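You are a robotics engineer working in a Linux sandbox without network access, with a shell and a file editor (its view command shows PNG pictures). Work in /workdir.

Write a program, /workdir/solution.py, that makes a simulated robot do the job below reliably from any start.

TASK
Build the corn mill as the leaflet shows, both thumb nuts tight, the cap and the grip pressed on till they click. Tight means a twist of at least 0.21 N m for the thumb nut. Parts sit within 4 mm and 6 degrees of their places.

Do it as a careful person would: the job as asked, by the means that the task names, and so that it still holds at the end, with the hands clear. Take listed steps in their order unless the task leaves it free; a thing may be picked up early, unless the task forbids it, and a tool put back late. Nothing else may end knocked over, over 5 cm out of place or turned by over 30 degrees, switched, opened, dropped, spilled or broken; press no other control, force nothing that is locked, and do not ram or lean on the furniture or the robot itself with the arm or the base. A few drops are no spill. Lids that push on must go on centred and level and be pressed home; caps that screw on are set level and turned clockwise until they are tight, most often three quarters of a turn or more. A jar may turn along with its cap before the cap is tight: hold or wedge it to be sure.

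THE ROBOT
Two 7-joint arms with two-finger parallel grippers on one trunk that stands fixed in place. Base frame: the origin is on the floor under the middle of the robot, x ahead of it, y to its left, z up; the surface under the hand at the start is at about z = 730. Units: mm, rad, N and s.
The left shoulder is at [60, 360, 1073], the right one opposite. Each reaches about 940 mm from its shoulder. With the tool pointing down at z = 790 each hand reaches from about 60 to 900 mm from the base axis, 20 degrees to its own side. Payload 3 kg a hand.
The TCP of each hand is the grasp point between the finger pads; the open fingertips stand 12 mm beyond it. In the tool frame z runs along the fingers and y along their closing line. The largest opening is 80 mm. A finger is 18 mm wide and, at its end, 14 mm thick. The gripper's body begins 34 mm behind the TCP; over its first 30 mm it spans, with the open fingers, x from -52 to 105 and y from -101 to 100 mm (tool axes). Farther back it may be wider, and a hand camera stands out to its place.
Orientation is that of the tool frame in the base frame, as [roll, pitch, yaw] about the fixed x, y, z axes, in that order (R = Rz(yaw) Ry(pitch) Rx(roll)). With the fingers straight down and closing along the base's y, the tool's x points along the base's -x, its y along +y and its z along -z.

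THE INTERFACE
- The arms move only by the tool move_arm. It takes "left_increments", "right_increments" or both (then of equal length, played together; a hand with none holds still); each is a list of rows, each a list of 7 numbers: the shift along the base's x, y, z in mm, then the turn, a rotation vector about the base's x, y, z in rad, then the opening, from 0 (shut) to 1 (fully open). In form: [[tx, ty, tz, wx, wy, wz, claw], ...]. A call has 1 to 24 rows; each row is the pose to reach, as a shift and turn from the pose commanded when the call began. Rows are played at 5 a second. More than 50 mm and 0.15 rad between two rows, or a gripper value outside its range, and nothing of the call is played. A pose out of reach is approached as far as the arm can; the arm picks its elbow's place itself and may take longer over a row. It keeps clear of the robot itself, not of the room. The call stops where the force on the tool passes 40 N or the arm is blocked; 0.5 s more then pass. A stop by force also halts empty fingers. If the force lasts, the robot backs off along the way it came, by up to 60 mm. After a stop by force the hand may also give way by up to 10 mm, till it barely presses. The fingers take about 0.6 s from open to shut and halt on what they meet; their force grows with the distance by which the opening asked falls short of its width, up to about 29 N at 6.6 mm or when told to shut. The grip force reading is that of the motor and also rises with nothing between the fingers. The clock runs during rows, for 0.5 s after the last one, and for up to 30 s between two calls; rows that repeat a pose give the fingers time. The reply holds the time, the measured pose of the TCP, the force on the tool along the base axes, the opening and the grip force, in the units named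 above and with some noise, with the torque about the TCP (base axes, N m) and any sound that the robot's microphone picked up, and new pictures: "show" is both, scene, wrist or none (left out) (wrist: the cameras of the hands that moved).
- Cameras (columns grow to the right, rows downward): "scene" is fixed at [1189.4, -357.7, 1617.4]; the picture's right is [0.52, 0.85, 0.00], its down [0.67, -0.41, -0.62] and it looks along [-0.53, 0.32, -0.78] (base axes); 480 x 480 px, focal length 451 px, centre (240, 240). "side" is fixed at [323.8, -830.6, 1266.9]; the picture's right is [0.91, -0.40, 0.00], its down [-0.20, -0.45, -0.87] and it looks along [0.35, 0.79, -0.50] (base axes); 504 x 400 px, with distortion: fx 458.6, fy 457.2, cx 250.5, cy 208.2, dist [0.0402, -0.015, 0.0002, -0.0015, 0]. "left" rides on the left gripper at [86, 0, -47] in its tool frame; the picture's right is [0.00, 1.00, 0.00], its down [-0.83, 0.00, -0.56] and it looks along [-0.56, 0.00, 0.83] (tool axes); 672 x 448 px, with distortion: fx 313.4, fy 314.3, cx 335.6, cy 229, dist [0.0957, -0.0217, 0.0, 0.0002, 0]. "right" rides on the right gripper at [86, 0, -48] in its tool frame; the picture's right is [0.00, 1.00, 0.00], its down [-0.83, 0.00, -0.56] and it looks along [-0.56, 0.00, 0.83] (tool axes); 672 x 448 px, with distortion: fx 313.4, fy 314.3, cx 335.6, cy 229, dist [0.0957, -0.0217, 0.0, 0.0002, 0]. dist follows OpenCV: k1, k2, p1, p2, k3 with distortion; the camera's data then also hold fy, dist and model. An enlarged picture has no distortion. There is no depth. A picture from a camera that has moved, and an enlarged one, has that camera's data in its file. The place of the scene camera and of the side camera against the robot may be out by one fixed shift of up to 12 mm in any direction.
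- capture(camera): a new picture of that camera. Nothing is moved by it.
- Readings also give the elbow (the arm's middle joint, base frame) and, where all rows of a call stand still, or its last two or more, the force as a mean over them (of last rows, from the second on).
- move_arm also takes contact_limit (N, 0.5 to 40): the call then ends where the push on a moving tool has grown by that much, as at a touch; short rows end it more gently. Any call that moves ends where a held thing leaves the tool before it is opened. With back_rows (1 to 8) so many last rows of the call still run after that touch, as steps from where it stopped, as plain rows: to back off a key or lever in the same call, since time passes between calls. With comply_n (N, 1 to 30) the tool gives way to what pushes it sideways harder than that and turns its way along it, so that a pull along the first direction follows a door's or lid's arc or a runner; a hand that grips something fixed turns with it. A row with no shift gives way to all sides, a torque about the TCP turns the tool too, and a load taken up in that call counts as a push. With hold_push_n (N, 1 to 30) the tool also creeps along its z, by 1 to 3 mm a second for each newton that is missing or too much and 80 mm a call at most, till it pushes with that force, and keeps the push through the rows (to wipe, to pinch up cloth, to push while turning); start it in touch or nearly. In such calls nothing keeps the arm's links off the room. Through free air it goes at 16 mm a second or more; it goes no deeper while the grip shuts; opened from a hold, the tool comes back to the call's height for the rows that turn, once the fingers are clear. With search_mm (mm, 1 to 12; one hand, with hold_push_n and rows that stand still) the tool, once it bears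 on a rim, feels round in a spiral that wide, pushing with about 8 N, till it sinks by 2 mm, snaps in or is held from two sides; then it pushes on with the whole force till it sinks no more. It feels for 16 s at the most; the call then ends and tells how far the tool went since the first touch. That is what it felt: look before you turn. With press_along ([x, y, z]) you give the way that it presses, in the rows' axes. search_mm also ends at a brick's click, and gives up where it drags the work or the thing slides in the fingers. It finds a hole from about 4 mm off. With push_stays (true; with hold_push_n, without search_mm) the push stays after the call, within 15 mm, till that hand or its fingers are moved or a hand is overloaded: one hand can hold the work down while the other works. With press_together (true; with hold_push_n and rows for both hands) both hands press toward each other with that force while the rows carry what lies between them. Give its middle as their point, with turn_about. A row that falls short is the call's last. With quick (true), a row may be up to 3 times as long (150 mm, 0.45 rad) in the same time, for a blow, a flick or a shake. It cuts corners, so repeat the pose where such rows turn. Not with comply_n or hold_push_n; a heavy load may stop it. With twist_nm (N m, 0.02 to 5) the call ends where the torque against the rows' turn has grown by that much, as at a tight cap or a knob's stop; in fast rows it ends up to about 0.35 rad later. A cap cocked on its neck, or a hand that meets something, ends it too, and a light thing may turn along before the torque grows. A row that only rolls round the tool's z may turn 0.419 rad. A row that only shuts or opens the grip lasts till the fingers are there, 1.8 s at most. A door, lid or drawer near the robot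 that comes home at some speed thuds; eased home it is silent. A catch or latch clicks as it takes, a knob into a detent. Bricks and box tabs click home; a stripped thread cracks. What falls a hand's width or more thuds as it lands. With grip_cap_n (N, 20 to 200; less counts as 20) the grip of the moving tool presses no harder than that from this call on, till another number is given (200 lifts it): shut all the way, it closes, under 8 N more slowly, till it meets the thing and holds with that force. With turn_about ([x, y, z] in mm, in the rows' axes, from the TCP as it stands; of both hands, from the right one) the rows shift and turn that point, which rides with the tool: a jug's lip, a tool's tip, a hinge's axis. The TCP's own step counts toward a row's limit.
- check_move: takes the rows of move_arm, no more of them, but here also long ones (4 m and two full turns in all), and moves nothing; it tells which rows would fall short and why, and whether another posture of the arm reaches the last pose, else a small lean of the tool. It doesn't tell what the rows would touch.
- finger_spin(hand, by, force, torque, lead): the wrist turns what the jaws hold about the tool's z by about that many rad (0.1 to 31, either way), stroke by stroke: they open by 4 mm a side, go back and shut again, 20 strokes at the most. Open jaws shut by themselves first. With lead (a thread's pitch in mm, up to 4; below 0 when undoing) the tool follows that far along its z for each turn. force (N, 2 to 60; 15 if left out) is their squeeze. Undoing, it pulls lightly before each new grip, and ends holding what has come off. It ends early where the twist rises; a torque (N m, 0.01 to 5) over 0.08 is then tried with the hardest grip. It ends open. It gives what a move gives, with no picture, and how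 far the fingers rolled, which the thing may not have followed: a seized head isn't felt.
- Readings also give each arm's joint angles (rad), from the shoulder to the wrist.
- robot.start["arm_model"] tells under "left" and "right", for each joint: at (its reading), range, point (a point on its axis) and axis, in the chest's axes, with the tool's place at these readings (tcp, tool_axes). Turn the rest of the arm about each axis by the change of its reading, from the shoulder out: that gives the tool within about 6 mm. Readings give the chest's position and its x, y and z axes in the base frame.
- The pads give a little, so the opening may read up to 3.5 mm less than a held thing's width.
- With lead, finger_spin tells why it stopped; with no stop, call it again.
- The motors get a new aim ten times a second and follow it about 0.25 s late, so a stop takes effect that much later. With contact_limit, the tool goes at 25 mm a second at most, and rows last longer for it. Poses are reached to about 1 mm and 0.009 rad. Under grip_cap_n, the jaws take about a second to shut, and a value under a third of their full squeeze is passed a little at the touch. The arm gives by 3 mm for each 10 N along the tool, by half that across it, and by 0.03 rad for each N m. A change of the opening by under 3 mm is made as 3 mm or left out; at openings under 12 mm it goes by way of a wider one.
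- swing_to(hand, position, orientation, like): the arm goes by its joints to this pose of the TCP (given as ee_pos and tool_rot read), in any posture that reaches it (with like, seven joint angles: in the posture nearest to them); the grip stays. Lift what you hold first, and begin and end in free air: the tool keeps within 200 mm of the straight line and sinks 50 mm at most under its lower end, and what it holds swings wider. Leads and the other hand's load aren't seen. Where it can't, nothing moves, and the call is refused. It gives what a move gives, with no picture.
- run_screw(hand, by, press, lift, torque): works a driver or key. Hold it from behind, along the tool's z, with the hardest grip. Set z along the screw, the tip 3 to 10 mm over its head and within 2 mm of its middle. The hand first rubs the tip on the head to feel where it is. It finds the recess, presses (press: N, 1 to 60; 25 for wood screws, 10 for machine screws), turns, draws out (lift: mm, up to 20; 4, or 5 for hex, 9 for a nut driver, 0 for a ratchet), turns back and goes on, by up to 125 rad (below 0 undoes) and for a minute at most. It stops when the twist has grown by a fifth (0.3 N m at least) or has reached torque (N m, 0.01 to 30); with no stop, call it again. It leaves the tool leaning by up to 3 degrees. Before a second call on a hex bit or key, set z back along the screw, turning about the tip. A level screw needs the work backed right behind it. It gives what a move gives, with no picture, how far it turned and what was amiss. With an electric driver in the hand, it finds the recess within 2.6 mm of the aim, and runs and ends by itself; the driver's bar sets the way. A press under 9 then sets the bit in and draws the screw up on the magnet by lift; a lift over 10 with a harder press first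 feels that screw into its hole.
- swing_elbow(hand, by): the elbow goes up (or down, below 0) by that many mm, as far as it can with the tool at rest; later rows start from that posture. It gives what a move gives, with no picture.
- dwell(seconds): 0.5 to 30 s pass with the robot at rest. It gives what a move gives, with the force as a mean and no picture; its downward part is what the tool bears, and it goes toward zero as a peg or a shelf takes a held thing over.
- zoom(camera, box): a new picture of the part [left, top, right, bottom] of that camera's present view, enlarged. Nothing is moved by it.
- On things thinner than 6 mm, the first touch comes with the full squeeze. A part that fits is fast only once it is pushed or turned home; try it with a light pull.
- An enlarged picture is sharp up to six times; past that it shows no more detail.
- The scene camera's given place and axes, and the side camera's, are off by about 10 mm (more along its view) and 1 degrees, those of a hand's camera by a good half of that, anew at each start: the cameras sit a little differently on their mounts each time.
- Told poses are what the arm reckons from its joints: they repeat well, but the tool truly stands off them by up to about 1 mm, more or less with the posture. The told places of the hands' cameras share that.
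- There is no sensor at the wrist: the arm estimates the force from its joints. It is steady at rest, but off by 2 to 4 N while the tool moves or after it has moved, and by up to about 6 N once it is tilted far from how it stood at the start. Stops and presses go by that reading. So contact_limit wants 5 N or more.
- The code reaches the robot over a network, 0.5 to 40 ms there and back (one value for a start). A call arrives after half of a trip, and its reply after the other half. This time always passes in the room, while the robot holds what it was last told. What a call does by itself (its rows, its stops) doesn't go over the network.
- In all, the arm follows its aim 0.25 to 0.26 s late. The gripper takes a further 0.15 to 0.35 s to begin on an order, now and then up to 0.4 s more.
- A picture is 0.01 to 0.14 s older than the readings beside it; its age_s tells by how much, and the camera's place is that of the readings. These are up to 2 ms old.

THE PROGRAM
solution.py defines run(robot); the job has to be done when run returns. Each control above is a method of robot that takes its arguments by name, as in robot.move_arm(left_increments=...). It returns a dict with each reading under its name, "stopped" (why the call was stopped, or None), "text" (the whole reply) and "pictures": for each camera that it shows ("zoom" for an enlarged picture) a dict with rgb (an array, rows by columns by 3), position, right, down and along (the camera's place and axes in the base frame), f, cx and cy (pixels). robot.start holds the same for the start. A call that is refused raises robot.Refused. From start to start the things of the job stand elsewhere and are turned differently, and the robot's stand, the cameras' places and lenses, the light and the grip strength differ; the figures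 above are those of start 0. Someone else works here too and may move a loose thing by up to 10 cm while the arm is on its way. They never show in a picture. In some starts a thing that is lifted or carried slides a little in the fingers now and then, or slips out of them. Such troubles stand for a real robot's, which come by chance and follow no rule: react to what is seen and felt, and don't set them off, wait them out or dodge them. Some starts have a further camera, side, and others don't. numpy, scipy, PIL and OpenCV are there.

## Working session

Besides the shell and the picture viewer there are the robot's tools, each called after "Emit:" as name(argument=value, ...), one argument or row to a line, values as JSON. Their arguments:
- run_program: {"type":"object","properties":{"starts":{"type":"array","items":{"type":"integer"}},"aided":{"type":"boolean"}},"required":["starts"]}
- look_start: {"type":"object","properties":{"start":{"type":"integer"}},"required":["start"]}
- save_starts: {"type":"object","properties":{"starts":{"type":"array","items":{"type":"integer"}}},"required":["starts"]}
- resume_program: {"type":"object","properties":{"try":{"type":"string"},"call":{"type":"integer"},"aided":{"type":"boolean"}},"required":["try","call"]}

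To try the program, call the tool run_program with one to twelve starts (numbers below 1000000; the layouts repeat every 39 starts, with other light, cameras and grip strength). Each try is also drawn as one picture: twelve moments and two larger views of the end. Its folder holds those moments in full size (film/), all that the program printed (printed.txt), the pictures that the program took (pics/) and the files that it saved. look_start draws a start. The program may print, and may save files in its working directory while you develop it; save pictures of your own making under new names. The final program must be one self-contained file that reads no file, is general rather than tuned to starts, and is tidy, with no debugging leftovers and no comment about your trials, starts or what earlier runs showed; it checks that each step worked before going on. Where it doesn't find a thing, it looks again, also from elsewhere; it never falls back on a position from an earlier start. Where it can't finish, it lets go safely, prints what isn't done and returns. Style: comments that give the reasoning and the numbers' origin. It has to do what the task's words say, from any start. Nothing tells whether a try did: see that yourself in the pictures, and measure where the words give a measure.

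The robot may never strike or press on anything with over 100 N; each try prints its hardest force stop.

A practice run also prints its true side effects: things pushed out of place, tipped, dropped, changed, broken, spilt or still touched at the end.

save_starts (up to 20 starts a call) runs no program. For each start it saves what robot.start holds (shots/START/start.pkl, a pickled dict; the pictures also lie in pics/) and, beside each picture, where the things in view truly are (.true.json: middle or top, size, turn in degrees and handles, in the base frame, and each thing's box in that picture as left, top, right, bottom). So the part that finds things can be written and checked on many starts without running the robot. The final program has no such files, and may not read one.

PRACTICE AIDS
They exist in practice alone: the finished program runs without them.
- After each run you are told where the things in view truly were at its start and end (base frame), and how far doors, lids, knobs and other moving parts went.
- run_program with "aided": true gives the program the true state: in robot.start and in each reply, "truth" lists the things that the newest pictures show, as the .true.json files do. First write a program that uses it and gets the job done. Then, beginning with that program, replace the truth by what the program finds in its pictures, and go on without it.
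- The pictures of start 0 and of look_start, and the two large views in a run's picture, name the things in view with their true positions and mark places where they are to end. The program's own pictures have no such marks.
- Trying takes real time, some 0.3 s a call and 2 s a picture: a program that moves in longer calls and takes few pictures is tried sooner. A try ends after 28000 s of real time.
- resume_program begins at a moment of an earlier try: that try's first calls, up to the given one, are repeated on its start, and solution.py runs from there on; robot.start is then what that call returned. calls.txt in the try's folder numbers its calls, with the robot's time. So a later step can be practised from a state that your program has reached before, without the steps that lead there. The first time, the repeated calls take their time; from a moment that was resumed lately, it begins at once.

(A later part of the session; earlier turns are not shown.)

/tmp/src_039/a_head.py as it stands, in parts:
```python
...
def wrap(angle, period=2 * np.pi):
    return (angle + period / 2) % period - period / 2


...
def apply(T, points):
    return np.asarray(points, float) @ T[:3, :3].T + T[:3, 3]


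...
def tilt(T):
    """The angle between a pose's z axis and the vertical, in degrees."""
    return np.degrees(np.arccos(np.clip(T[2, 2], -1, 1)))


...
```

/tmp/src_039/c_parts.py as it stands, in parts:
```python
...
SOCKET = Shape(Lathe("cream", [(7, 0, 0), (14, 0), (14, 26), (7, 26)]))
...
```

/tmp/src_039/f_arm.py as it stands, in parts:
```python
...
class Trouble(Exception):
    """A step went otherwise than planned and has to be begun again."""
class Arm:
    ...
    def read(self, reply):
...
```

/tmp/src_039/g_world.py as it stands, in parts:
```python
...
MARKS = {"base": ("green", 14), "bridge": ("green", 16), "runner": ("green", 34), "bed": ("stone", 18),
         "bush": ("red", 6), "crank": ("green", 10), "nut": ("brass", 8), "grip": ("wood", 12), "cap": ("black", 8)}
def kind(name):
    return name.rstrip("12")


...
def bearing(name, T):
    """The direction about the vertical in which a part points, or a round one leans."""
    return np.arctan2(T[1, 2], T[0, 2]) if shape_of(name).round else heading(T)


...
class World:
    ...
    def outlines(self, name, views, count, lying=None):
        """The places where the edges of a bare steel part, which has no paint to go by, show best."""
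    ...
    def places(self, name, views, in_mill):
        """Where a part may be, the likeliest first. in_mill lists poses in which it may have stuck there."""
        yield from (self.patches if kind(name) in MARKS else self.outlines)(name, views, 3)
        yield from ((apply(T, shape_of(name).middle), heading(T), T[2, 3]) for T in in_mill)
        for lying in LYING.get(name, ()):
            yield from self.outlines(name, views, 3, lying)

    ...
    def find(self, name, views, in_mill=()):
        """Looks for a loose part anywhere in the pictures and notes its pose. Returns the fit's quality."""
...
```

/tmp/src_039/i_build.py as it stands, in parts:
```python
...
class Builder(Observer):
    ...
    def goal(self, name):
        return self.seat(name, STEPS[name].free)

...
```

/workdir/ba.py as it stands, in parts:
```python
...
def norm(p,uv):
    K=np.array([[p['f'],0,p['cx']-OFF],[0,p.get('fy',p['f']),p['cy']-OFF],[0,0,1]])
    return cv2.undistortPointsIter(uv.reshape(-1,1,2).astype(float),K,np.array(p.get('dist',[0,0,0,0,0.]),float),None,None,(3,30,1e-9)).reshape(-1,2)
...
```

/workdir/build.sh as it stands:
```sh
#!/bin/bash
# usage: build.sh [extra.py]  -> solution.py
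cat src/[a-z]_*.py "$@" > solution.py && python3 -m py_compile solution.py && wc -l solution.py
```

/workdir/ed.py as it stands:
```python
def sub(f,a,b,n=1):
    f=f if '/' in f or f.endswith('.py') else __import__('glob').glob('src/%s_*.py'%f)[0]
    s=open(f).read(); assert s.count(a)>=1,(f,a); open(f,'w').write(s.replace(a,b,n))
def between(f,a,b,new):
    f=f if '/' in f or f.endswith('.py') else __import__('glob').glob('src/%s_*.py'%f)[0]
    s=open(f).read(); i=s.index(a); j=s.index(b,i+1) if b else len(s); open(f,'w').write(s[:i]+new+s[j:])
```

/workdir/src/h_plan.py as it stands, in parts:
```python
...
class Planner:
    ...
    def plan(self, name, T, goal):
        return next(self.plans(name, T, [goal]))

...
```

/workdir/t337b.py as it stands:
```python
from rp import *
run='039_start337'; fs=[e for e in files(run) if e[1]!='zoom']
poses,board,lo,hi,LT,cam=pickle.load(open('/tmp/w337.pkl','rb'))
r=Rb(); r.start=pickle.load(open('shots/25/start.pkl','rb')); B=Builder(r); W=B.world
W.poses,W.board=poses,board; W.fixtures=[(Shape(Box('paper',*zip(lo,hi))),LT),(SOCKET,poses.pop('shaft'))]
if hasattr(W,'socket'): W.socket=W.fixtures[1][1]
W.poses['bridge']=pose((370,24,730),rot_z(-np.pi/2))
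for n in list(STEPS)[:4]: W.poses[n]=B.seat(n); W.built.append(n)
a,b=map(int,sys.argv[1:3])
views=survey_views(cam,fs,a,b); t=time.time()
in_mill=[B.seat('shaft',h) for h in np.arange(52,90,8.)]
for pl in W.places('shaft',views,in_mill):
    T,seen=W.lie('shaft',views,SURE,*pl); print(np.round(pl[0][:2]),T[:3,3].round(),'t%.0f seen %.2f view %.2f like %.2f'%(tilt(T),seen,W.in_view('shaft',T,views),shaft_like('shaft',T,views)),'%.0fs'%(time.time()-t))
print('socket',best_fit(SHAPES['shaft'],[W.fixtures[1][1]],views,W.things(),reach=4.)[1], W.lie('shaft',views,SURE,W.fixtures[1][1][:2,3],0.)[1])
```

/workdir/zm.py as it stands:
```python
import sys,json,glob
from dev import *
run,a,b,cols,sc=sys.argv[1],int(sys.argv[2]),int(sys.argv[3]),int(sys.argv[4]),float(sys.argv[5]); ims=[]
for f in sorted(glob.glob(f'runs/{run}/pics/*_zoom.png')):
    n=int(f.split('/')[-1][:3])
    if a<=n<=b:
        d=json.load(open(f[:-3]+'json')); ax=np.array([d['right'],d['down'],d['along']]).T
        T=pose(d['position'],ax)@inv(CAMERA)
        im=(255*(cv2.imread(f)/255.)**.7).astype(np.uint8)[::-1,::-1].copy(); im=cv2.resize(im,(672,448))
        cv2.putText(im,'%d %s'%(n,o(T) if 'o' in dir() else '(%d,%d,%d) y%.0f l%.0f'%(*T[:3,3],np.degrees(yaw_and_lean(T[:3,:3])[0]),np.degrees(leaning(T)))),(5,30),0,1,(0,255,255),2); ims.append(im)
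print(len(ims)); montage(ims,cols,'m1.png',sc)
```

```bash
cd /workdir && export OMP_NUM_THREADS=1 OPENBLAS_NUM_THREADS=1; python3 - <<'EOF'
from ed import sub
sub('g','''        return [(apply(T, shape.middle)[:2], bearing(name, T)) for T, _ in found[:count]]
''','''        places = []
        for xy, turn in ((apply(T, shape.middle)[:2], bearing(name, T)) for T, _ in found):
            if all(np.linalg.norm(xy - at) > 25 or abs(wrap(turn - like)) > 0.2 for at, like in places):
                places.append((xy, turn))
        return places[:count]
''')
sub('g','''        yield from (self.patches if kind(name) in MARKS else self.outlines)(name, views, 3)
''','''        if name == "shaft":  # it may have dropped back into its socket
            yield from ((T[:2, 3], 0.0) for shape, T in self.fixtures if shape is SOCKET)
        yield from (self.patches if kind(name) in MARKS else self.outlines)(name, views, 3)
''')
sub('g','self.outlines(name, views, 3, lying)','self.outlines(name, views, 4, lying)')
sub('g','''        self.absent = []  # (name, place) where a close look did not find a part
''','''        self.absent = []  # (name, place) where a part was thought to be, but could not be seen or taken
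''')
sub('g','''    def move_mill(self, T):
''','''    def doubt(self, name):
        """Forgets a part, so that it is looked for anew, and rather elsewhere."""
        self.absent.append((name, self.poses.pop(name)[:3, 3]))

    def move_mill(self, T):
''')
sub('i','''            world.absent.append((name, world.poses.pop(name)[:3, 3]))
''','''            world.doubt(name)
''')
sub('i','''        if not max(width - 4.5, 0.5) < arm.gap < width + 2.5:
''','''        if arm.gap <= 0.5:
            world.doubt(name)
            raise Trouble(f"the fingers closed on nothing where the {name} was seen")
        if not width - 4.5 < arm.gap < width + 2.5:
''')
sub('i','''        raise Trouble(f"there is no way to take the {name}")
''','''        self.world.doubt(name)
        raise Trouble(f"there is no way to take the {name}")
''')
EOF
for r in 039_start416 039_start184; do ls runs/$r/pics | grep png | sed 's/.png//' | sed -n 27,52p | paste -sd' ' | sed -E 's/_left/l/g; s/_right/r/g; s/_zoom/Z/g'; done; python3 zm.py 039_start416 75 150 4 0.5; cp m1.png /tmp/m_a.png;  python3 zm.py 039_start184 75 150 4 0.5; python3 -c "
import cv2,numpy as np
cv2.imwrite('m1.png',np.vstack([cv2.imread('/tmp/m_a.png')[:224],cv2.imread('m1.png')[:224]]))"
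```

```text
065Z 069Z 076Z 084Z 091l 093l 096l 098l 100l 103l 105l 107r 109r 111r 114r 116r 118r 120r 124Z 130Z 131Z 132Z 140Z 142Z 148Z 149Z
062Z 066Z 073Z 080Z 087l 089l 091l 094l 096l 098l 100l 103r 105r 107r 109r 112r 114r 116r 120Z 126Z 127Z 128Z 135Z 137Z 143Z 144Z
11
10
```

View /workdir/m1.png

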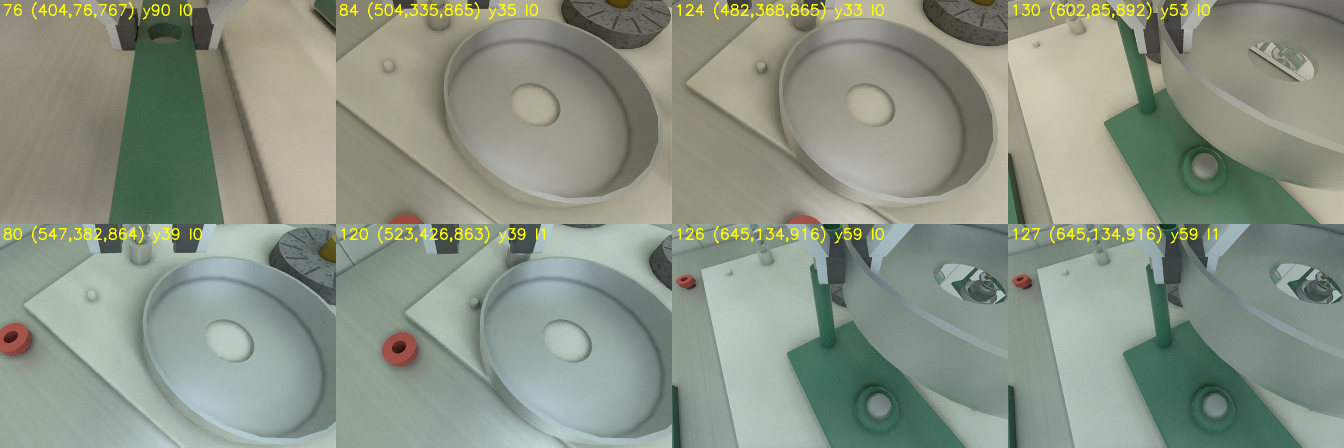

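```bash
cd /workdir && export OMP_NUM_THREADS=1 OPENBLAS_NUM_THREADS=1; python3 - <<'EOF'
s=open('t337b.py').read()
s=s[:s.index('for pl in')]+"print(W.find('shaft',views,in_mill),W.poses['shaft'][:3,3],tilt(W.poses['shaft']),time.time()-t)\nprint(B.planner.plan('shaft',W.poses['shaft'],B.goal('shaft'))[:2])\nprint(W.outlines('shaft',views,3))\n"
open('t337c.py','w').write(s)
EOF
python3 t337c.py 203 230; (timeout 400 python3 tplan.py 4 12 13 14 16 21 25 0 1 3 > /tmp/tp_a.txt 2>&1 &) ; timeout 400 python3 tplan.py 22 23 29 34 37 6 2 36 38 > /tmp/tp_b.txt 2>&1; while pgrep -f tplan.py >/dev/null; do sleep 2; done; sort -n /tmp/tp_a.txt /tmp/tp_b.txt | cut -c1-400; ./build.sh; awk 'length>120 {print FILENAME":"FNR": "$0}' src/*.py
```

```text
0.8218792415548393 [589.15 359.98 742.  ] 0.6061644120431722 0.24359655380249023
(np.float64(0.13002779871577447), 'shaft')
[(array([ 916.98, -313.77]), np.float64(0.0)), (array([686.19, -13.66]), np.float64(0.0)), (array([533.09, -94.44]), np.float64(0.0))]
0 6s early bridge r 1.6 (780,-34,763 y89 l0)>(380,-28,743 y90 l0)
1 7s early bridge r 1.9 (784,-25,762 y90 l5)>(419,-25,742 y90 l5) | LINK nut1 base 23
2 8s early bridge l 1.4 (735,25,763 y-90 l0)>(395,25,743 y-90 l0) | LINK nut1 base 18 | t0 grip r 2.5 (509,-15,776 y26 l24)>(534,24,952 y30 l24)
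3 6s early bridge r 1.1 (735,-25,763 y90 l0)>(395,-25,743 y90 l0) | t0 cap l 2.9 (692,26,760 y-162 l24)>(598,-24,944 y-30 l24)
4 8s early bridge r 2.2 (784,-25,765 y90 l5)>(444,-25,745 y90 l5) | ** nut2 t90 aside nut2 r 2.6 (671,-481,756 y-70 l0)>(445,-325,755 y45 l0) | t90 nut2 r 3.0 (437,-317,747 y135 l36)>(648,-135,917 y60 l54)
6 9s early bridge r 3.0 (785,-41,763 y90 l0)>(385,-41,743 y90 l0) | early nut1 r 1.1 (739,-16,758 y174 l0)>(385,225,746 y60 l0)
12 7s early bridge l 1.4 (735,125,763 y-90 l0)>(395,175,743 y-90 l0) | ** grip t90 aside grip r 1.4 (521,-356,745 y-60 l0)>(389,-169,746 y135 l0) | t90 grip r 3.4 (386,-166,745 y135 l27)>(535,121,951 y75 l63)
13 7s early bridge r 1.1 (735,-25,763 y90 l0)>(395,-25,743 y90 l0) | LINK nut1 base 24 | ** grip t89 aside grip r 1.9 (495,-499,745 y-80 l1)>(394,-325,745 y45 l15) | t90 grip r 3.5 (386,-316,745 y135 l27)>(534,-28,951 y60 l63)
14 18s early bridge l 7.7 (834,53,762 y-90 l13)>(494,53,742 y-90 l13) | LINK bridge base 9
16 9s early bridge r 2.2 (784,-25,765 y90 l5)>(384,-25,745 y90 l5) | LINK nut1 base 23 | ** grip t90 aside grip r 3.0 (876,-302,748 y10 l14)>(437,-325,748 y180 l14) | t90 grip l 5.0 (432,-325,745 y180 l27)>(584,-21,951 y-60 l63)
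21 8s early bridge l 2.8 (735,3,763 y-90 l0)>(395,3,743 y-90 l0) | early cap l 1.1 (691,-26,758 y-168 l0)>(395,-325,746 y-0 l0) | ** nut2 t90 aside nut2 r 2.6 (486,-481,755 y-110 l0)>(395,-175,755 y-0 l0) | t90 nut2 r 2.9 (395,-164,747 y90 l36)>(598,-135,917 y60 l54)
22 10s early bridge r 2.2 (784,-25,765 y90 l5)>(384,-25,745 y90 l5) | ** grip t90 aside grip r 2.5 (884,-375,748 y-180 l14)>(437,-325,748 y-0 l14) | t90 grip l 5.0 (432,-325,745 y180 l27)>(584,-21,951 y-60 l63)
23 8s early bridge l 2.3 (784,25,765 y-90 l5)>(384,25,745 y-90 l5) | early crank l 0.9 (497,-22,768 y-98 l0)>(420,-190,756 y180 l0) | t0 nut1 r 1.9 (631,-138,760 y73 l24)>(648,131,917 y45 l24)
25 7s early bridge r 1.1 (735,-25,763 y90 l0)>(395,25,743 y90 l0) | t89 grip r 3.3 (418,-236,745 y40 l26)>(534,-28,951 y60 l63)
29 13s early bridge l 4.2 (834,75,762 y-90 l11)>(434,75,742 y-90 l11) | t90 grip r 3.4 (528,-149,745 y-0 l27)>(634,71,951 y60 l63)
34 23s early bridge l 7.7 (834,53,762 y-90 l13)>(434,53,742 y-90 l13) | LINK bridge base 9 | ** nut2 t52 aside nut2 r 1.8 (902,-307,750 y180 l24)>(487,-275,748 y-0 l14) | t90 nut2 l 4.2 (484,-275,747 y180 l45)>(697,-83,917 y15 l45) | ** crank t21 aside crank r 1.1 (676,-387,779 y62 l21)>(495,-240,756 y90 l0)
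36 5s early bridge l 1.1 (735,25,763 y-90 l0)>(395,-275,743 y-90 l0) | LINK cap nut2 20
37 9s early bridge l 2.2 (784,25,765 y-90 l5)>(444,25,745 y-90 l5) | t0 cap r 3.0 (826,-118,760 y-113 l24)>(651,24,944 y-30 l24) | t90 grip r 3.4 (473,-208,745 y-10 l27)>(584,21,951 y60 l63)
38 4s early bridge l 1.0 (735,25,763 y-90 l0)>(395,25,743 y-90 l0) | LINK nut1 base 22 | ** crank t17 aside crank r 1.5 (824,-358,760 y-13 l6)>(395,-241,757 y135 l12)
2164 solution.py
```

Emit:
run_program(
  starts=[337,453,503,562,619,684],
)

```text
start 337: the program ran to its end; ended at 709 s after 390 calls; force stops 0; side effects: none; picture: runs/040_start337/film.png
truly, at the start (base frame, mm): mill base middle [600.0, -25.0, 823.0], turned -90.0 degrees; masa pan middle [550.0, 220.0, 759.0], turned -90.0 degrees; bed stone middle [720.0, 195.0, 763.0], turned -90.0 degrees; runner stone middle [709.0, 383.0, 763.0], turned 108.0 degrees; corn hopper middle [535.0, -250.0, 767.0], turned -90.0 degrees; feed shaft middle [590.0, 360.0, 812.0], turned -90.0 degrees; mill bridge middle [735.0, -25.0, 755.0], turned -90.0 degrees; red nylon bush middle [478.0, 394.0, 751.0], turned 121.0 degrees; mill crank middle [580.0, -428.0, 762.0], turned -168.0 degrees; thumb nut middle [653.0, -231.0, 750.0], turned -113.0 degrees; thumb nut middle [508.0, -123.0, 750.0], turned 114.0 degrees; black shaft cap middle [714.0, -177.0, 751.0], turned 66.0 degrees; wooden grip middle [409.0, -244.0, 742.0], turned 92.0 degrees; cream prep board middle [620.0, -25.0, 749.0], turned -90.0 degrees; mill leaflet middle [933.0, -95.0, 863.0], turned -83.0 degrees
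truly, at the end (base frame, mm): mill base middle [600.0, -25.0, 823.0], turned -90.0 degrees; masa pan middle [601.0, -26.0, 778.0], turned 146.0 degrees; bed stone middle [601.0, -24.0, 803.0], turned -118.0 degrees; runner stone middle [601.0, -25.0, 825.0], turned 82.0 degrees; corn hopper middle [601.0, -25.0, 851.0], turned -48.0 degrees; feed shaft middle [601.0, -25.0, 865.0], turned -126.0 degrees; mill bridge middle [600.0, -25.0, 887.0], turned -90.0 degrees; red nylon bush middle [601.0, -25.0, 892.0], turned 32.0 degrees; mill crank middle [570.0, -26.0, 921.0], turned -89.0 degrees; thumb nut middle [600.0, 83.0, 900.0], turned -85.0 degrees; thumb nut middle [600.0, -133.0, 900.0], turned 104.0 degrees; black shaft cap middle [600.0, -25.0, 935.0], turned 151.0 degrees; wooden grip middle [535.0, -26.0, 933.0], turned -120.0 degrees; dial middle [540.0, -710.0, 948.0], turned to 0.0 degrees (shut 0.0, open 355.0); kitchen timer middle [540.0, -710.0, 917.0], turned -100.0 degrees; kitchen scale middle [800.0, -720.0, 909.0], turned -86.0 degrees
truly, parts that move: dial turns from 0 (shut) to 355 (open) degrees: 0 at the start, 0 to 0 on the way, 0 at the end
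Trouble: the crank slipped out of the fingers
All parts are built in.

start 453: the program ran to its end; ended at 728 s after 404 calls; force stops 0; side effects: none; picture: runs/040_start453/film.png
truly, at the start (base frame, mm): mill base middle [650.0, 25.0, 823.0], turned -90.0 degrees; masa pan middle [600.0, 270.0, 759.0], turned -90.0 degrees; bed stone middle [770.0, 245.0, 763.0], turned -90.0 degrees; runner stone middle [739.0, 477.0, 761.0], turned -75.0 degrees; corn hopper middle [611.0, -255.0, 767.0], turned -145.0 degrees; feed shaft middle [640.0, 410.0, 812.0], turned -90.0 degrees; mill bridge middle [785.0, 25.0, 755.0], turned -90.0 degrees; red nylon bush middle [461.0, 328.0, 739.0], turned -103.0 degrees; mill crank middle [788.0, -364.0, 762.0], turned -122.0 degrees; thumb nut middle [819.0, -191.0, 750.0], turned 179.0 degrees; thumb nut middle [758.0, -231.0, 750.0], turned -42.0 degrees; black shaft cap middle [803.0, -142.0, 751.0], turned -156.0 degrees; wooden grip middle [681.0, -391.0, 763.0], turned 32.0 degrees; cream prep board middle [670.0, 25.0, 749.0], turned -90.0 degrees; dial middle [590.0, -660.0, 948.0], turned to 0.0 degrees (shut 0.0, open 355.0)
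truly, at the end (base frame, mm): mill base middle [650.0, 25.0, 823.0], turned -90.0 degrees; masa pan middle [650.0, 24.0, 778.0], turned -89.0 degrees; bed stone middle [650.0, 25.0, 803.0], turned -119.0 degrees; runner stone middle [651.0, 25.0, 825.0], turned 151.0 degrees; corn hopper middle [651.0, 24.0, 851.0], turned -102.0 degrees; feed shaft middle [650.0, 25.0, 865.0], turned -121.0 degrees; mill bridge middle [649.0, 24.0, 887.0], turned -90.0 degrees; red nylon bush middle [649.0, 25.0, 893.0], turned 164.0 degrees; mill crank middle [619.0, 26.0, 921.0], turned -91.0 degrees; thumb nut middle [650.0, 133.0, 900.0], turned 138.0 degrees; thumb nut middle [649.0, -83.0, 900.0], turned -78.0 degrees; black shaft cap middle [649.0, 25.0, 935.0], turned 138.0 degrees; wooden grip middle [584.0, 27.0, 933.0], turned 73.0 degrees; dial middle [590.0, -660.0, 948.0], turned to 0.0 degrees (shut 0.0, open 355.0); kitchen timer middle [590.0, -660.0, 917.0], turned -100.0 degrees; kitchen scale middle [850.0, -670.0, 909.0], turned -86.0 degrees
truly, parts that move: dial turns from 0 (shut) to 355 (open) degrees: 0 at the start, 0 to 0 on the way, 0 at the end
Trouble: the pan slipped out of the fingers
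All parts are built in.

start 503: the program ran to its end; ended at 896 s after 434 calls; force stops 1, the hardest at 40 N; side effects: none; picture: runs/040_start503/film.png
truly, at the start (base frame, mm): mill base middle [650.0, 25.0, 823.0], turned -90.0 degrees; masa pan middle [600.0, 270.0, 759.0], turned -90.0 degrees; bed stone middle [770.0, 245.0, 763.0], turned -90.0 degrees; runner stone middle [834.0, 391.0, 763.0], turned 124.0 degrees; corn hopper middle [585.0, -200.0, 767.0], turned -90.0 degrees; feed shaft middle [640.0, 410.0, 812.0], turned -90.0 degrees; mill bridge middle [785.0, 25.0, 755.0], turned -90.0 degrees; red nylon bush middle [471.0, 326.0, 739.0], turned -120.0 degrees; mill crank middle [784.0, -326.0, 762.0], turned 122.0 degrees; thumb nut middle [692.0, -155.0, 750.0], turned 111.0 degrees; thumb nut middle [516.0, -104.0, 750.0], turned 5.0 degrees; black shaft cap middle [802.0, -150.0, 751.0], turned 139.0 degrees; wooden grip middle [649.0, -313.0, 763.0], turned -132.0 degrees; cream prep board middle [670.0, 25.0, 749.0], turned -90.0 degrees; dial middle [590.0, -660.0, 948.0], turned to 0.0 degrees (shut 0.0, open 355.0); kitchen timer middle [590.0, -660.0, 917.0], turned -100.0 degrees
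truly, at the end (base frame, mm): mill base middle [651.0, 25.0, 823.0], turned -90.0 degrees; masa pan middle [652.0, 24.0, 778.0], turned 152.0 degrees; bed stone middle [651.0, 25.0, 803.0], turned -133.0 degrees; runner stone middle [652.0, 26.0, 825.0], turned 69.0 degrees; corn hopper middle [652.0, 26.0, 851.0], turned -45.0 degrees; feed shaft middle [442.0, 225.0, 742.0], turned 86.0 degrees; mill bridge middle [385.0, 25.0, 735.0], turned -90.0 degrees; red nylon bush middle [471.0, 326.0, 739.0], turned -120.0 degrees; mill crank middle [784.0, -326.0, 762.0], turned 122.0 degrees; thumb nut middle [692.0, -155.0, 750.0], turned 111.0 degrees; thumb nut middle [516.0, -104.0, 750.0], turned 5.0 degrees; black shaft cap middle [802.0, -150.0, 751.0], turned 139.0 degrees; wooden grip middle [649.0, -313.0, 763.0], turned -133.0 degrees; dial middle [590.0, -660.0, 948.0], turned to 0.0 degrees (shut 0.0, open 355.0); kitchen timer middle [590.0, -660.0, 917.0], turned -100.0 degrees; kitchen scale tare button middle [768.0, -731.0, 919.0], slid to -0.0 (shut 0.0, open 2.0)
truly, parts that move: dial turns from 0 (shut) to 355 (open) degrees: 0 at the start, 0 to 0 on the way, 0 at the end; kitchen scale tare button slides from 0 (shut) to 2 (open) mm: -0 at the start, -0 to -0 on the way, -0 at the end
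Trouble: the shaft slipped out of the fingers
Trouble: the shaft is not where it was
Trouble: the shaft is not where it was
Trouble: the shaft is not where it was
Trouble: the shaft is not where it was
Trouble: the shaft is not where it was
Trouble: the shaft is not where it was
Trouble: the shaft is not where it was
Not built in: shaft, bridge, nut1, nut2, bush, crank, cap, grip
given up after 8 tries: the shaft is not where it was

start 562: the program ran to its end; ended at 674 s after 370 calls; force stops 0; side effects: none; picture: runs/040_start562/film.png
truly, at the start (base frame, mm): mill base middle [650.0, -25.0, 823.0], turned -90.0 degrees; masa pan middle [528.0, 226.0, 759.0], turned 111.0 degrees; bed stone middle [770.0, 195.0, 763.0], turned -90.0 degrees; runner stone middle [783.0, 400.0, 763.0], turned -19.0 degrees; corn hopper middle [525.0, -253.0, 767.0], turned -64.0 degrees; feed shaft middle [640.0, 360.0, 812.0], turned -90.0 degrees; mill bridge middle [785.0, -25.0, 755.0], turned -90.0 degrees; red nylon bush middle [586.0, 374.0, 751.0], turned 20.0 degrees; mill crank middle [731.0, -344.0, 762.0], turned -84.0 degrees; thumb nut middle [710.0, -215.0, 750.0], turned -90.0 degrees; thumb nut middle [705.0, -402.0, 750.0], turned -94.0 degrees; black shaft cap middle [785.0, -225.0, 751.0], turned -90.0 degrees; wooden grip middle [869.0, -303.0, 742.0], turned 87.0 degrees; cream prep board middle [670.0, -25.0, 749.0], turned -90.0 degrees
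truly, at the end (base frame, mm): mill base middle [650.0, -25.0, 823.0], turned -90.0 degrees; masa pan middle [650.0, -26.0, 778.0], turned 118.0 degrees; bed stone middle [650.0, -25.0, 803.0], turned -124.0 degrees; runner stone middle [650.0, -25.0, 825.0], turned -110.0 degrees; corn hopper middle [651.0, -26.0, 851.0], turned -31.0 degrees; feed shaft middle [650.0, -24.0, 865.0], turned -123.0 degrees; mill bridge middle [650.0, -25.0, 887.0], turned -90.0 degrees; red nylon bush middle [650.0, -24.0, 893.0], turned -65.0 degrees; mill crank middle [620.0, -23.0, 921.0], turned -92.0 degrees; thumb nut middle [650.0, -133.0, 900.0], turned -158.0 degrees; thumb nut middle [650.0, 83.0, 900.0], turned -18.0 degrees; black shaft cap middle [650.0, -24.0, 934.0], turned 6.0 degrees; wooden grip middle [585.0, -21.0, 934.0], turned 112.0 degrees; cream prep board middle [670.0, -25.0, 749.0], turned -90.0 degrees; dial middle [590.0, -710.0, 948.0], turned to 0.0 degrees (shut 0.0, open 355.0); kitchen timer middle [590.0, -710.0, 917.0], turned -100.0 degrees
truly, parts that move: dial turns from 0 (shut) to 355 (open) degrees: 0 at the start, 0 to 0 on the way, 0 at the end
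Trouble: the left arm falls short
Trouble: the left arm falls short
Trouble: the left arm falls short
Trouble: the left arm falls short
Trouble: the left arm falls short
Trouble: the left arm falls short
Trouble: the left arm falls short
Trouble: the left arm falls short
Trouble: the left arm falls short
Trouble: the left arm falls short
Not built in: grip
given up after 8 tries: the left arm falls short

start 619: the program ran to its end; ended at 750 s after 407 calls; force stops 0; side effects: none; picture: runs/040_start619/film.png
truly, at the start (base frame, mm): mill base middle [700.0, 25.0, 823.0], turned -90.0 degrees; masa pan middle [565.0, 280.0, 759.0], turned -168.0 degrees; bed stone middle [820.0, 245.0, 763.0], turned -90.0 degrees; runner stone middle [862.0, 398.0, 763.0], turned -78.0 degrees; corn hopper middle [651.0, -218.0, 767.0], turned 75.0 degrees; feed shaft middle [690.0, 410.0, 812.0], turned -90.0 degrees; mill bridge middle [835.0, 25.0, 755.0], turned -90.0 degrees; red nylon bush middle [594.0, 436.0, 751.0], turned 112.0 degrees; mill crank middle [664.0, -416.0, 763.0], turned 152.0 degrees; thumb nut middle [779.0, -155.0, 750.0], turned 136.0 degrees; thumb nut middle [899.0, -307.0, 743.0], turned -48.0 degrees; black shaft cap middle [835.0, -175.0, 751.0], turned -90.0 degrees; wooden grip middle [552.0, -108.0, 763.0], turned 71.0 degrees; cream prep board middle [720.0, 25.0, 749.0], turned -90.0 degrees
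truly, at the end (base frame, mm): mill base middle [700.0, 25.0, 823.0], turned -90.0 degrees; masa pan middle [700.0, 25.0, 778.0], turned -155.0 degrees; bed stone middle [701.0, 25.0, 803.0], turned -126.0 degrees; runner stone middle [701.0, 25.0, 825.0], turned 10.0 degrees; corn hopper middle [701.0, 24.0, 851.0], turned 100.0 degrees; feed shaft middle [701.0, 25.0, 865.0], turned -139.0 degrees; mill bridge middle [701.0, 24.0, 887.0], turned -90.0 degrees; red nylon bush middle [701.0, 25.0, 893.0], turned 27.0 degrees; mill crank middle [669.0, 25.0, 921.0], turned -90.0 degrees; thumb nut middle [700.0, 133.0, 900.0], turned 41.0 degrees; thumb nut middle [700.0, -83.0, 900.0], turned -93.0 degrees; black shaft cap middle [699.0, 25.0, 934.0], turned -138.0 degrees; wooden grip middle [634.0, 25.0, 932.0], turned 70.0 degrees; dial middle [640.0, -660.0, 948.0], turned to 0.0 degrees (shut 0.0, open 355.0); kitchen timer middle [640.0, -660.0, 917.0], turned -100.0 degrees
truly, parts that move: dial turns from 0 (shut) to 355 (open) degrees: 0 at the start, 0 to 0 on the way, 0 at the end
Trouble: the nut2 slipped out of the fingers
All parts are built in.

start 684: the program ran to its end; ended at 712 s after 387 calls; force stops 0; side effects: none; picture: runs/040_start684/film.png
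truly, at the start (base frame, mm): mill base middle [600.0, -25.0, 823.0], turned -90.0 degrees; masa pan middle [550.0, 220.0, 759.0], turned -90.0 degrees; bed stone middle [720.0, 195.0, 763.0], turned -90.0 degrees; runner stone middle [782.0, 420.0, 761.0], turned -131.0 degrees; corn hopper middle [535.0, -250.0, 767.0], turned -90.0 degrees; feed shaft middle [590.0, 360.0, 812.0], turned -90.0 degrees; mill bridge middle [735.0, -25.0, 755.0], turned -90.0 degrees; red nylon bush middle [428.0, 328.0, 739.0], turned -43.0 degrees; mill crank middle [725.0, -383.0, 762.0], turned -48.0 degrees; thumb nut middle [654.0, -240.0, 750.0], turned 3.0 degrees; thumb nut middle [486.0, -481.0, 744.0], turned -1.0 degrees; black shaft cap middle [691.0, -26.0, 751.0], turned 27.0 degrees; wooden grip middle [624.0, -418.0, 763.0], turned -176.0 degrees; cream prep board middle [620.0, -25.0, 749.0], turned -90.0 degrees
truly, at the end (base frame, mm): mill base middle [600.0, -25.0, 823.0], turned -90.0 degrees; masa pan middle [600.0, -26.0, 778.0], turned 153.0 degrees; bed stone middle [600.0, -25.0, 803.0], turned -135.0 degrees; runner stone middle [601.0, -26.0, 825.0], turned 113.0 degrees; corn hopper middle [601.0, -26.0, 851.0], turned -67.0 degrees; feed shaft middle [600.0, -25.0, 865.0], turned -128.0 degrees; mill bridge middle [600.0, -26.0, 887.0], turned -90.0 degrees; red nylon bush middle [600.0, -25.0, 893.0], turned -132.0 degrees; mill crank middle [569.0, -25.0, 921.0], turned -89.0 degrees; thumb nut middle [600.0, 83.0, 900.0], turned 43.0 degrees; thumb nut middle [600.0, -133.0, 900.0], turned 112.0 degrees; black shaft cap middle [599.0, -25.0, 935.0], turned -143.0 degrees; wooden grip middle [534.0, -26.0, 932.0], turned -139.0 degrees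; dial middle [540.0, -710.0, 948.0], turned to 0.0 degrees (shut 0.0, open 355.0); kitchen timer middle [540.0, -710.0, 917.0], turned -100.0 degrees; kitchen scale middle [800.0, -720.0, 909.0], turned -86.0 degrees
truly, parts that move: dial turns from 0 (shut) to 355 (open) degrees: 0 at the start, 0 to 0 on the way, 0 at the end
All parts are built in.
```

```bash
cd /workdir; export OMP_NUM_THREADS=1; cp -r src /tmp/src_040; for r in 040_start503 040_start562; do ls runs/$r/pics | grep png | sed 's/.png//' | sed -n '40,$p' | paste -sd' ' | sed -E 's/_left/l/g; s/_right/r/g; s/_zoom/Z/g' | fold -w 220; done; tail -62 runs/040_start562/calls.txt | awk '{printf "%s:%s@%s ",$1,$4,$2}' | fold -w 220; echo; python3 zm.py 040_start562 375 999 4 0.5; cp m1.png m2.png; python3 zm.py 040_start503 155 999 4 0.6
```

```text
123Z 129Z 130Z 131Z 138Z 141Z 147Z 148Z 149Z 156Z 159Z 169l 171l 173l 175l 178l 180l 182l 184r 186r 188r 190r 193r 195r 197r 201Z 203Z 207l 209l 211l 214l 216l 218l 220l 222r 224r 226r 228r 231r 233r 235r 240Z 243Z 250Z 
259Z 264Z 271l 273l 275l 277l 279l 281l 283l 285r 288r 290r 292r 294r 296r 298r 302Z 306Z 313l 315l 317l 319l 321l 323l 325l 327r 329r 331r 333r 335r 337r 340r 344Z 348Z 354l 356l 358l 360l 363l 365l 367l 370r 372r 374r 
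376r 378r 380r 382r 388Z 390Z 397l 399l 401l 403l 405l 408l 410l 412r 414r 416r 418r 420r 422r 424r 429Z 433Z 437l 439l 441l 443l 445l 447l 449l 451r 453r 456r 458r 460r 462r 464r 468Z 472Z
121Z 127Z 128Z 129Z 137Z 141Z 149Z 150Z 151Z 157Z 160Z 167Z 168Z 169Z 176Z 178Z 185Z 186Z 187Z 193Z 197Z 203Z 204Z 205Z 212Z 238Z 243Z 248Z 249Z 250Z 257Z 281Z 287Z 293Z 294Z 295Z 296Z 303Z 306Z 311Z 312Z 313Z 319Z 322Z 
327Z 328Z 329Z 335Z 345Z 348Z 355Z 364Z 370Z 378Z 379Z 380Z 382Z 385Z 388Z
309:move_arm@581.4 310:move_arm@582.3 311:move_arm@584.0 312:move_arm@585.9 313:move_arm@590.1 314:move_arm@593.4 315:zoom@593.5 316:move_arm@594.4 317:move_arm@595.8 318:move_arm@597.0 319:move_arm@598.3 320:move_arm@60
2.6 321:move_arm@606.7 322:move_arm@610.6 323:zoom@610.6 324:move_arm@615.4 325:move_arm@617.8 326:swing_to@619.2 327:move_arm@623.4 328:move_arm@626.9 329:zoom@626.9 330:move_arm@630.1 331:move_arm@631.8 332:move_arm@63
3.7 333:move_arm@638.0 334:move_arm@642.1 335:move_arm@643.2 336:zoom@643.2 337:zoom@643.2 338:zoom@644.2 339:move_arm@648.0 340:zoom@648.0 341:move_arm@648.9 342:move_arm@650.9 343:zoom@650.9 344:move_arm@652.0 345:move
_arm@653.4 346:zoom@653.4 347:move_arm@655.1 348:move_arm@656.3 349:swing_elbow@657.1 350:move_arm@658.5 351:swing_elbow@659.3 352:move_arm@660.0 353:move_arm@661.2 354:move_arm@661.9 355:move_arm@662.6 356:move_arm@663.
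4 357:move_arm@664.1 358:move_arm@664.9 359:move_arm@665.6 360:move_arm@666.4 361:move_arm@667.1 362:move_arm@667.9 363:move_arm@668.6 364:move_arm@669.4 365:move_arm@670.1 366:move_arm@670.9 367:move_arm@671.6 368:move_
arm@672.4 369:move_arm@673.1 370:move_arm@673.9 
6
19
```

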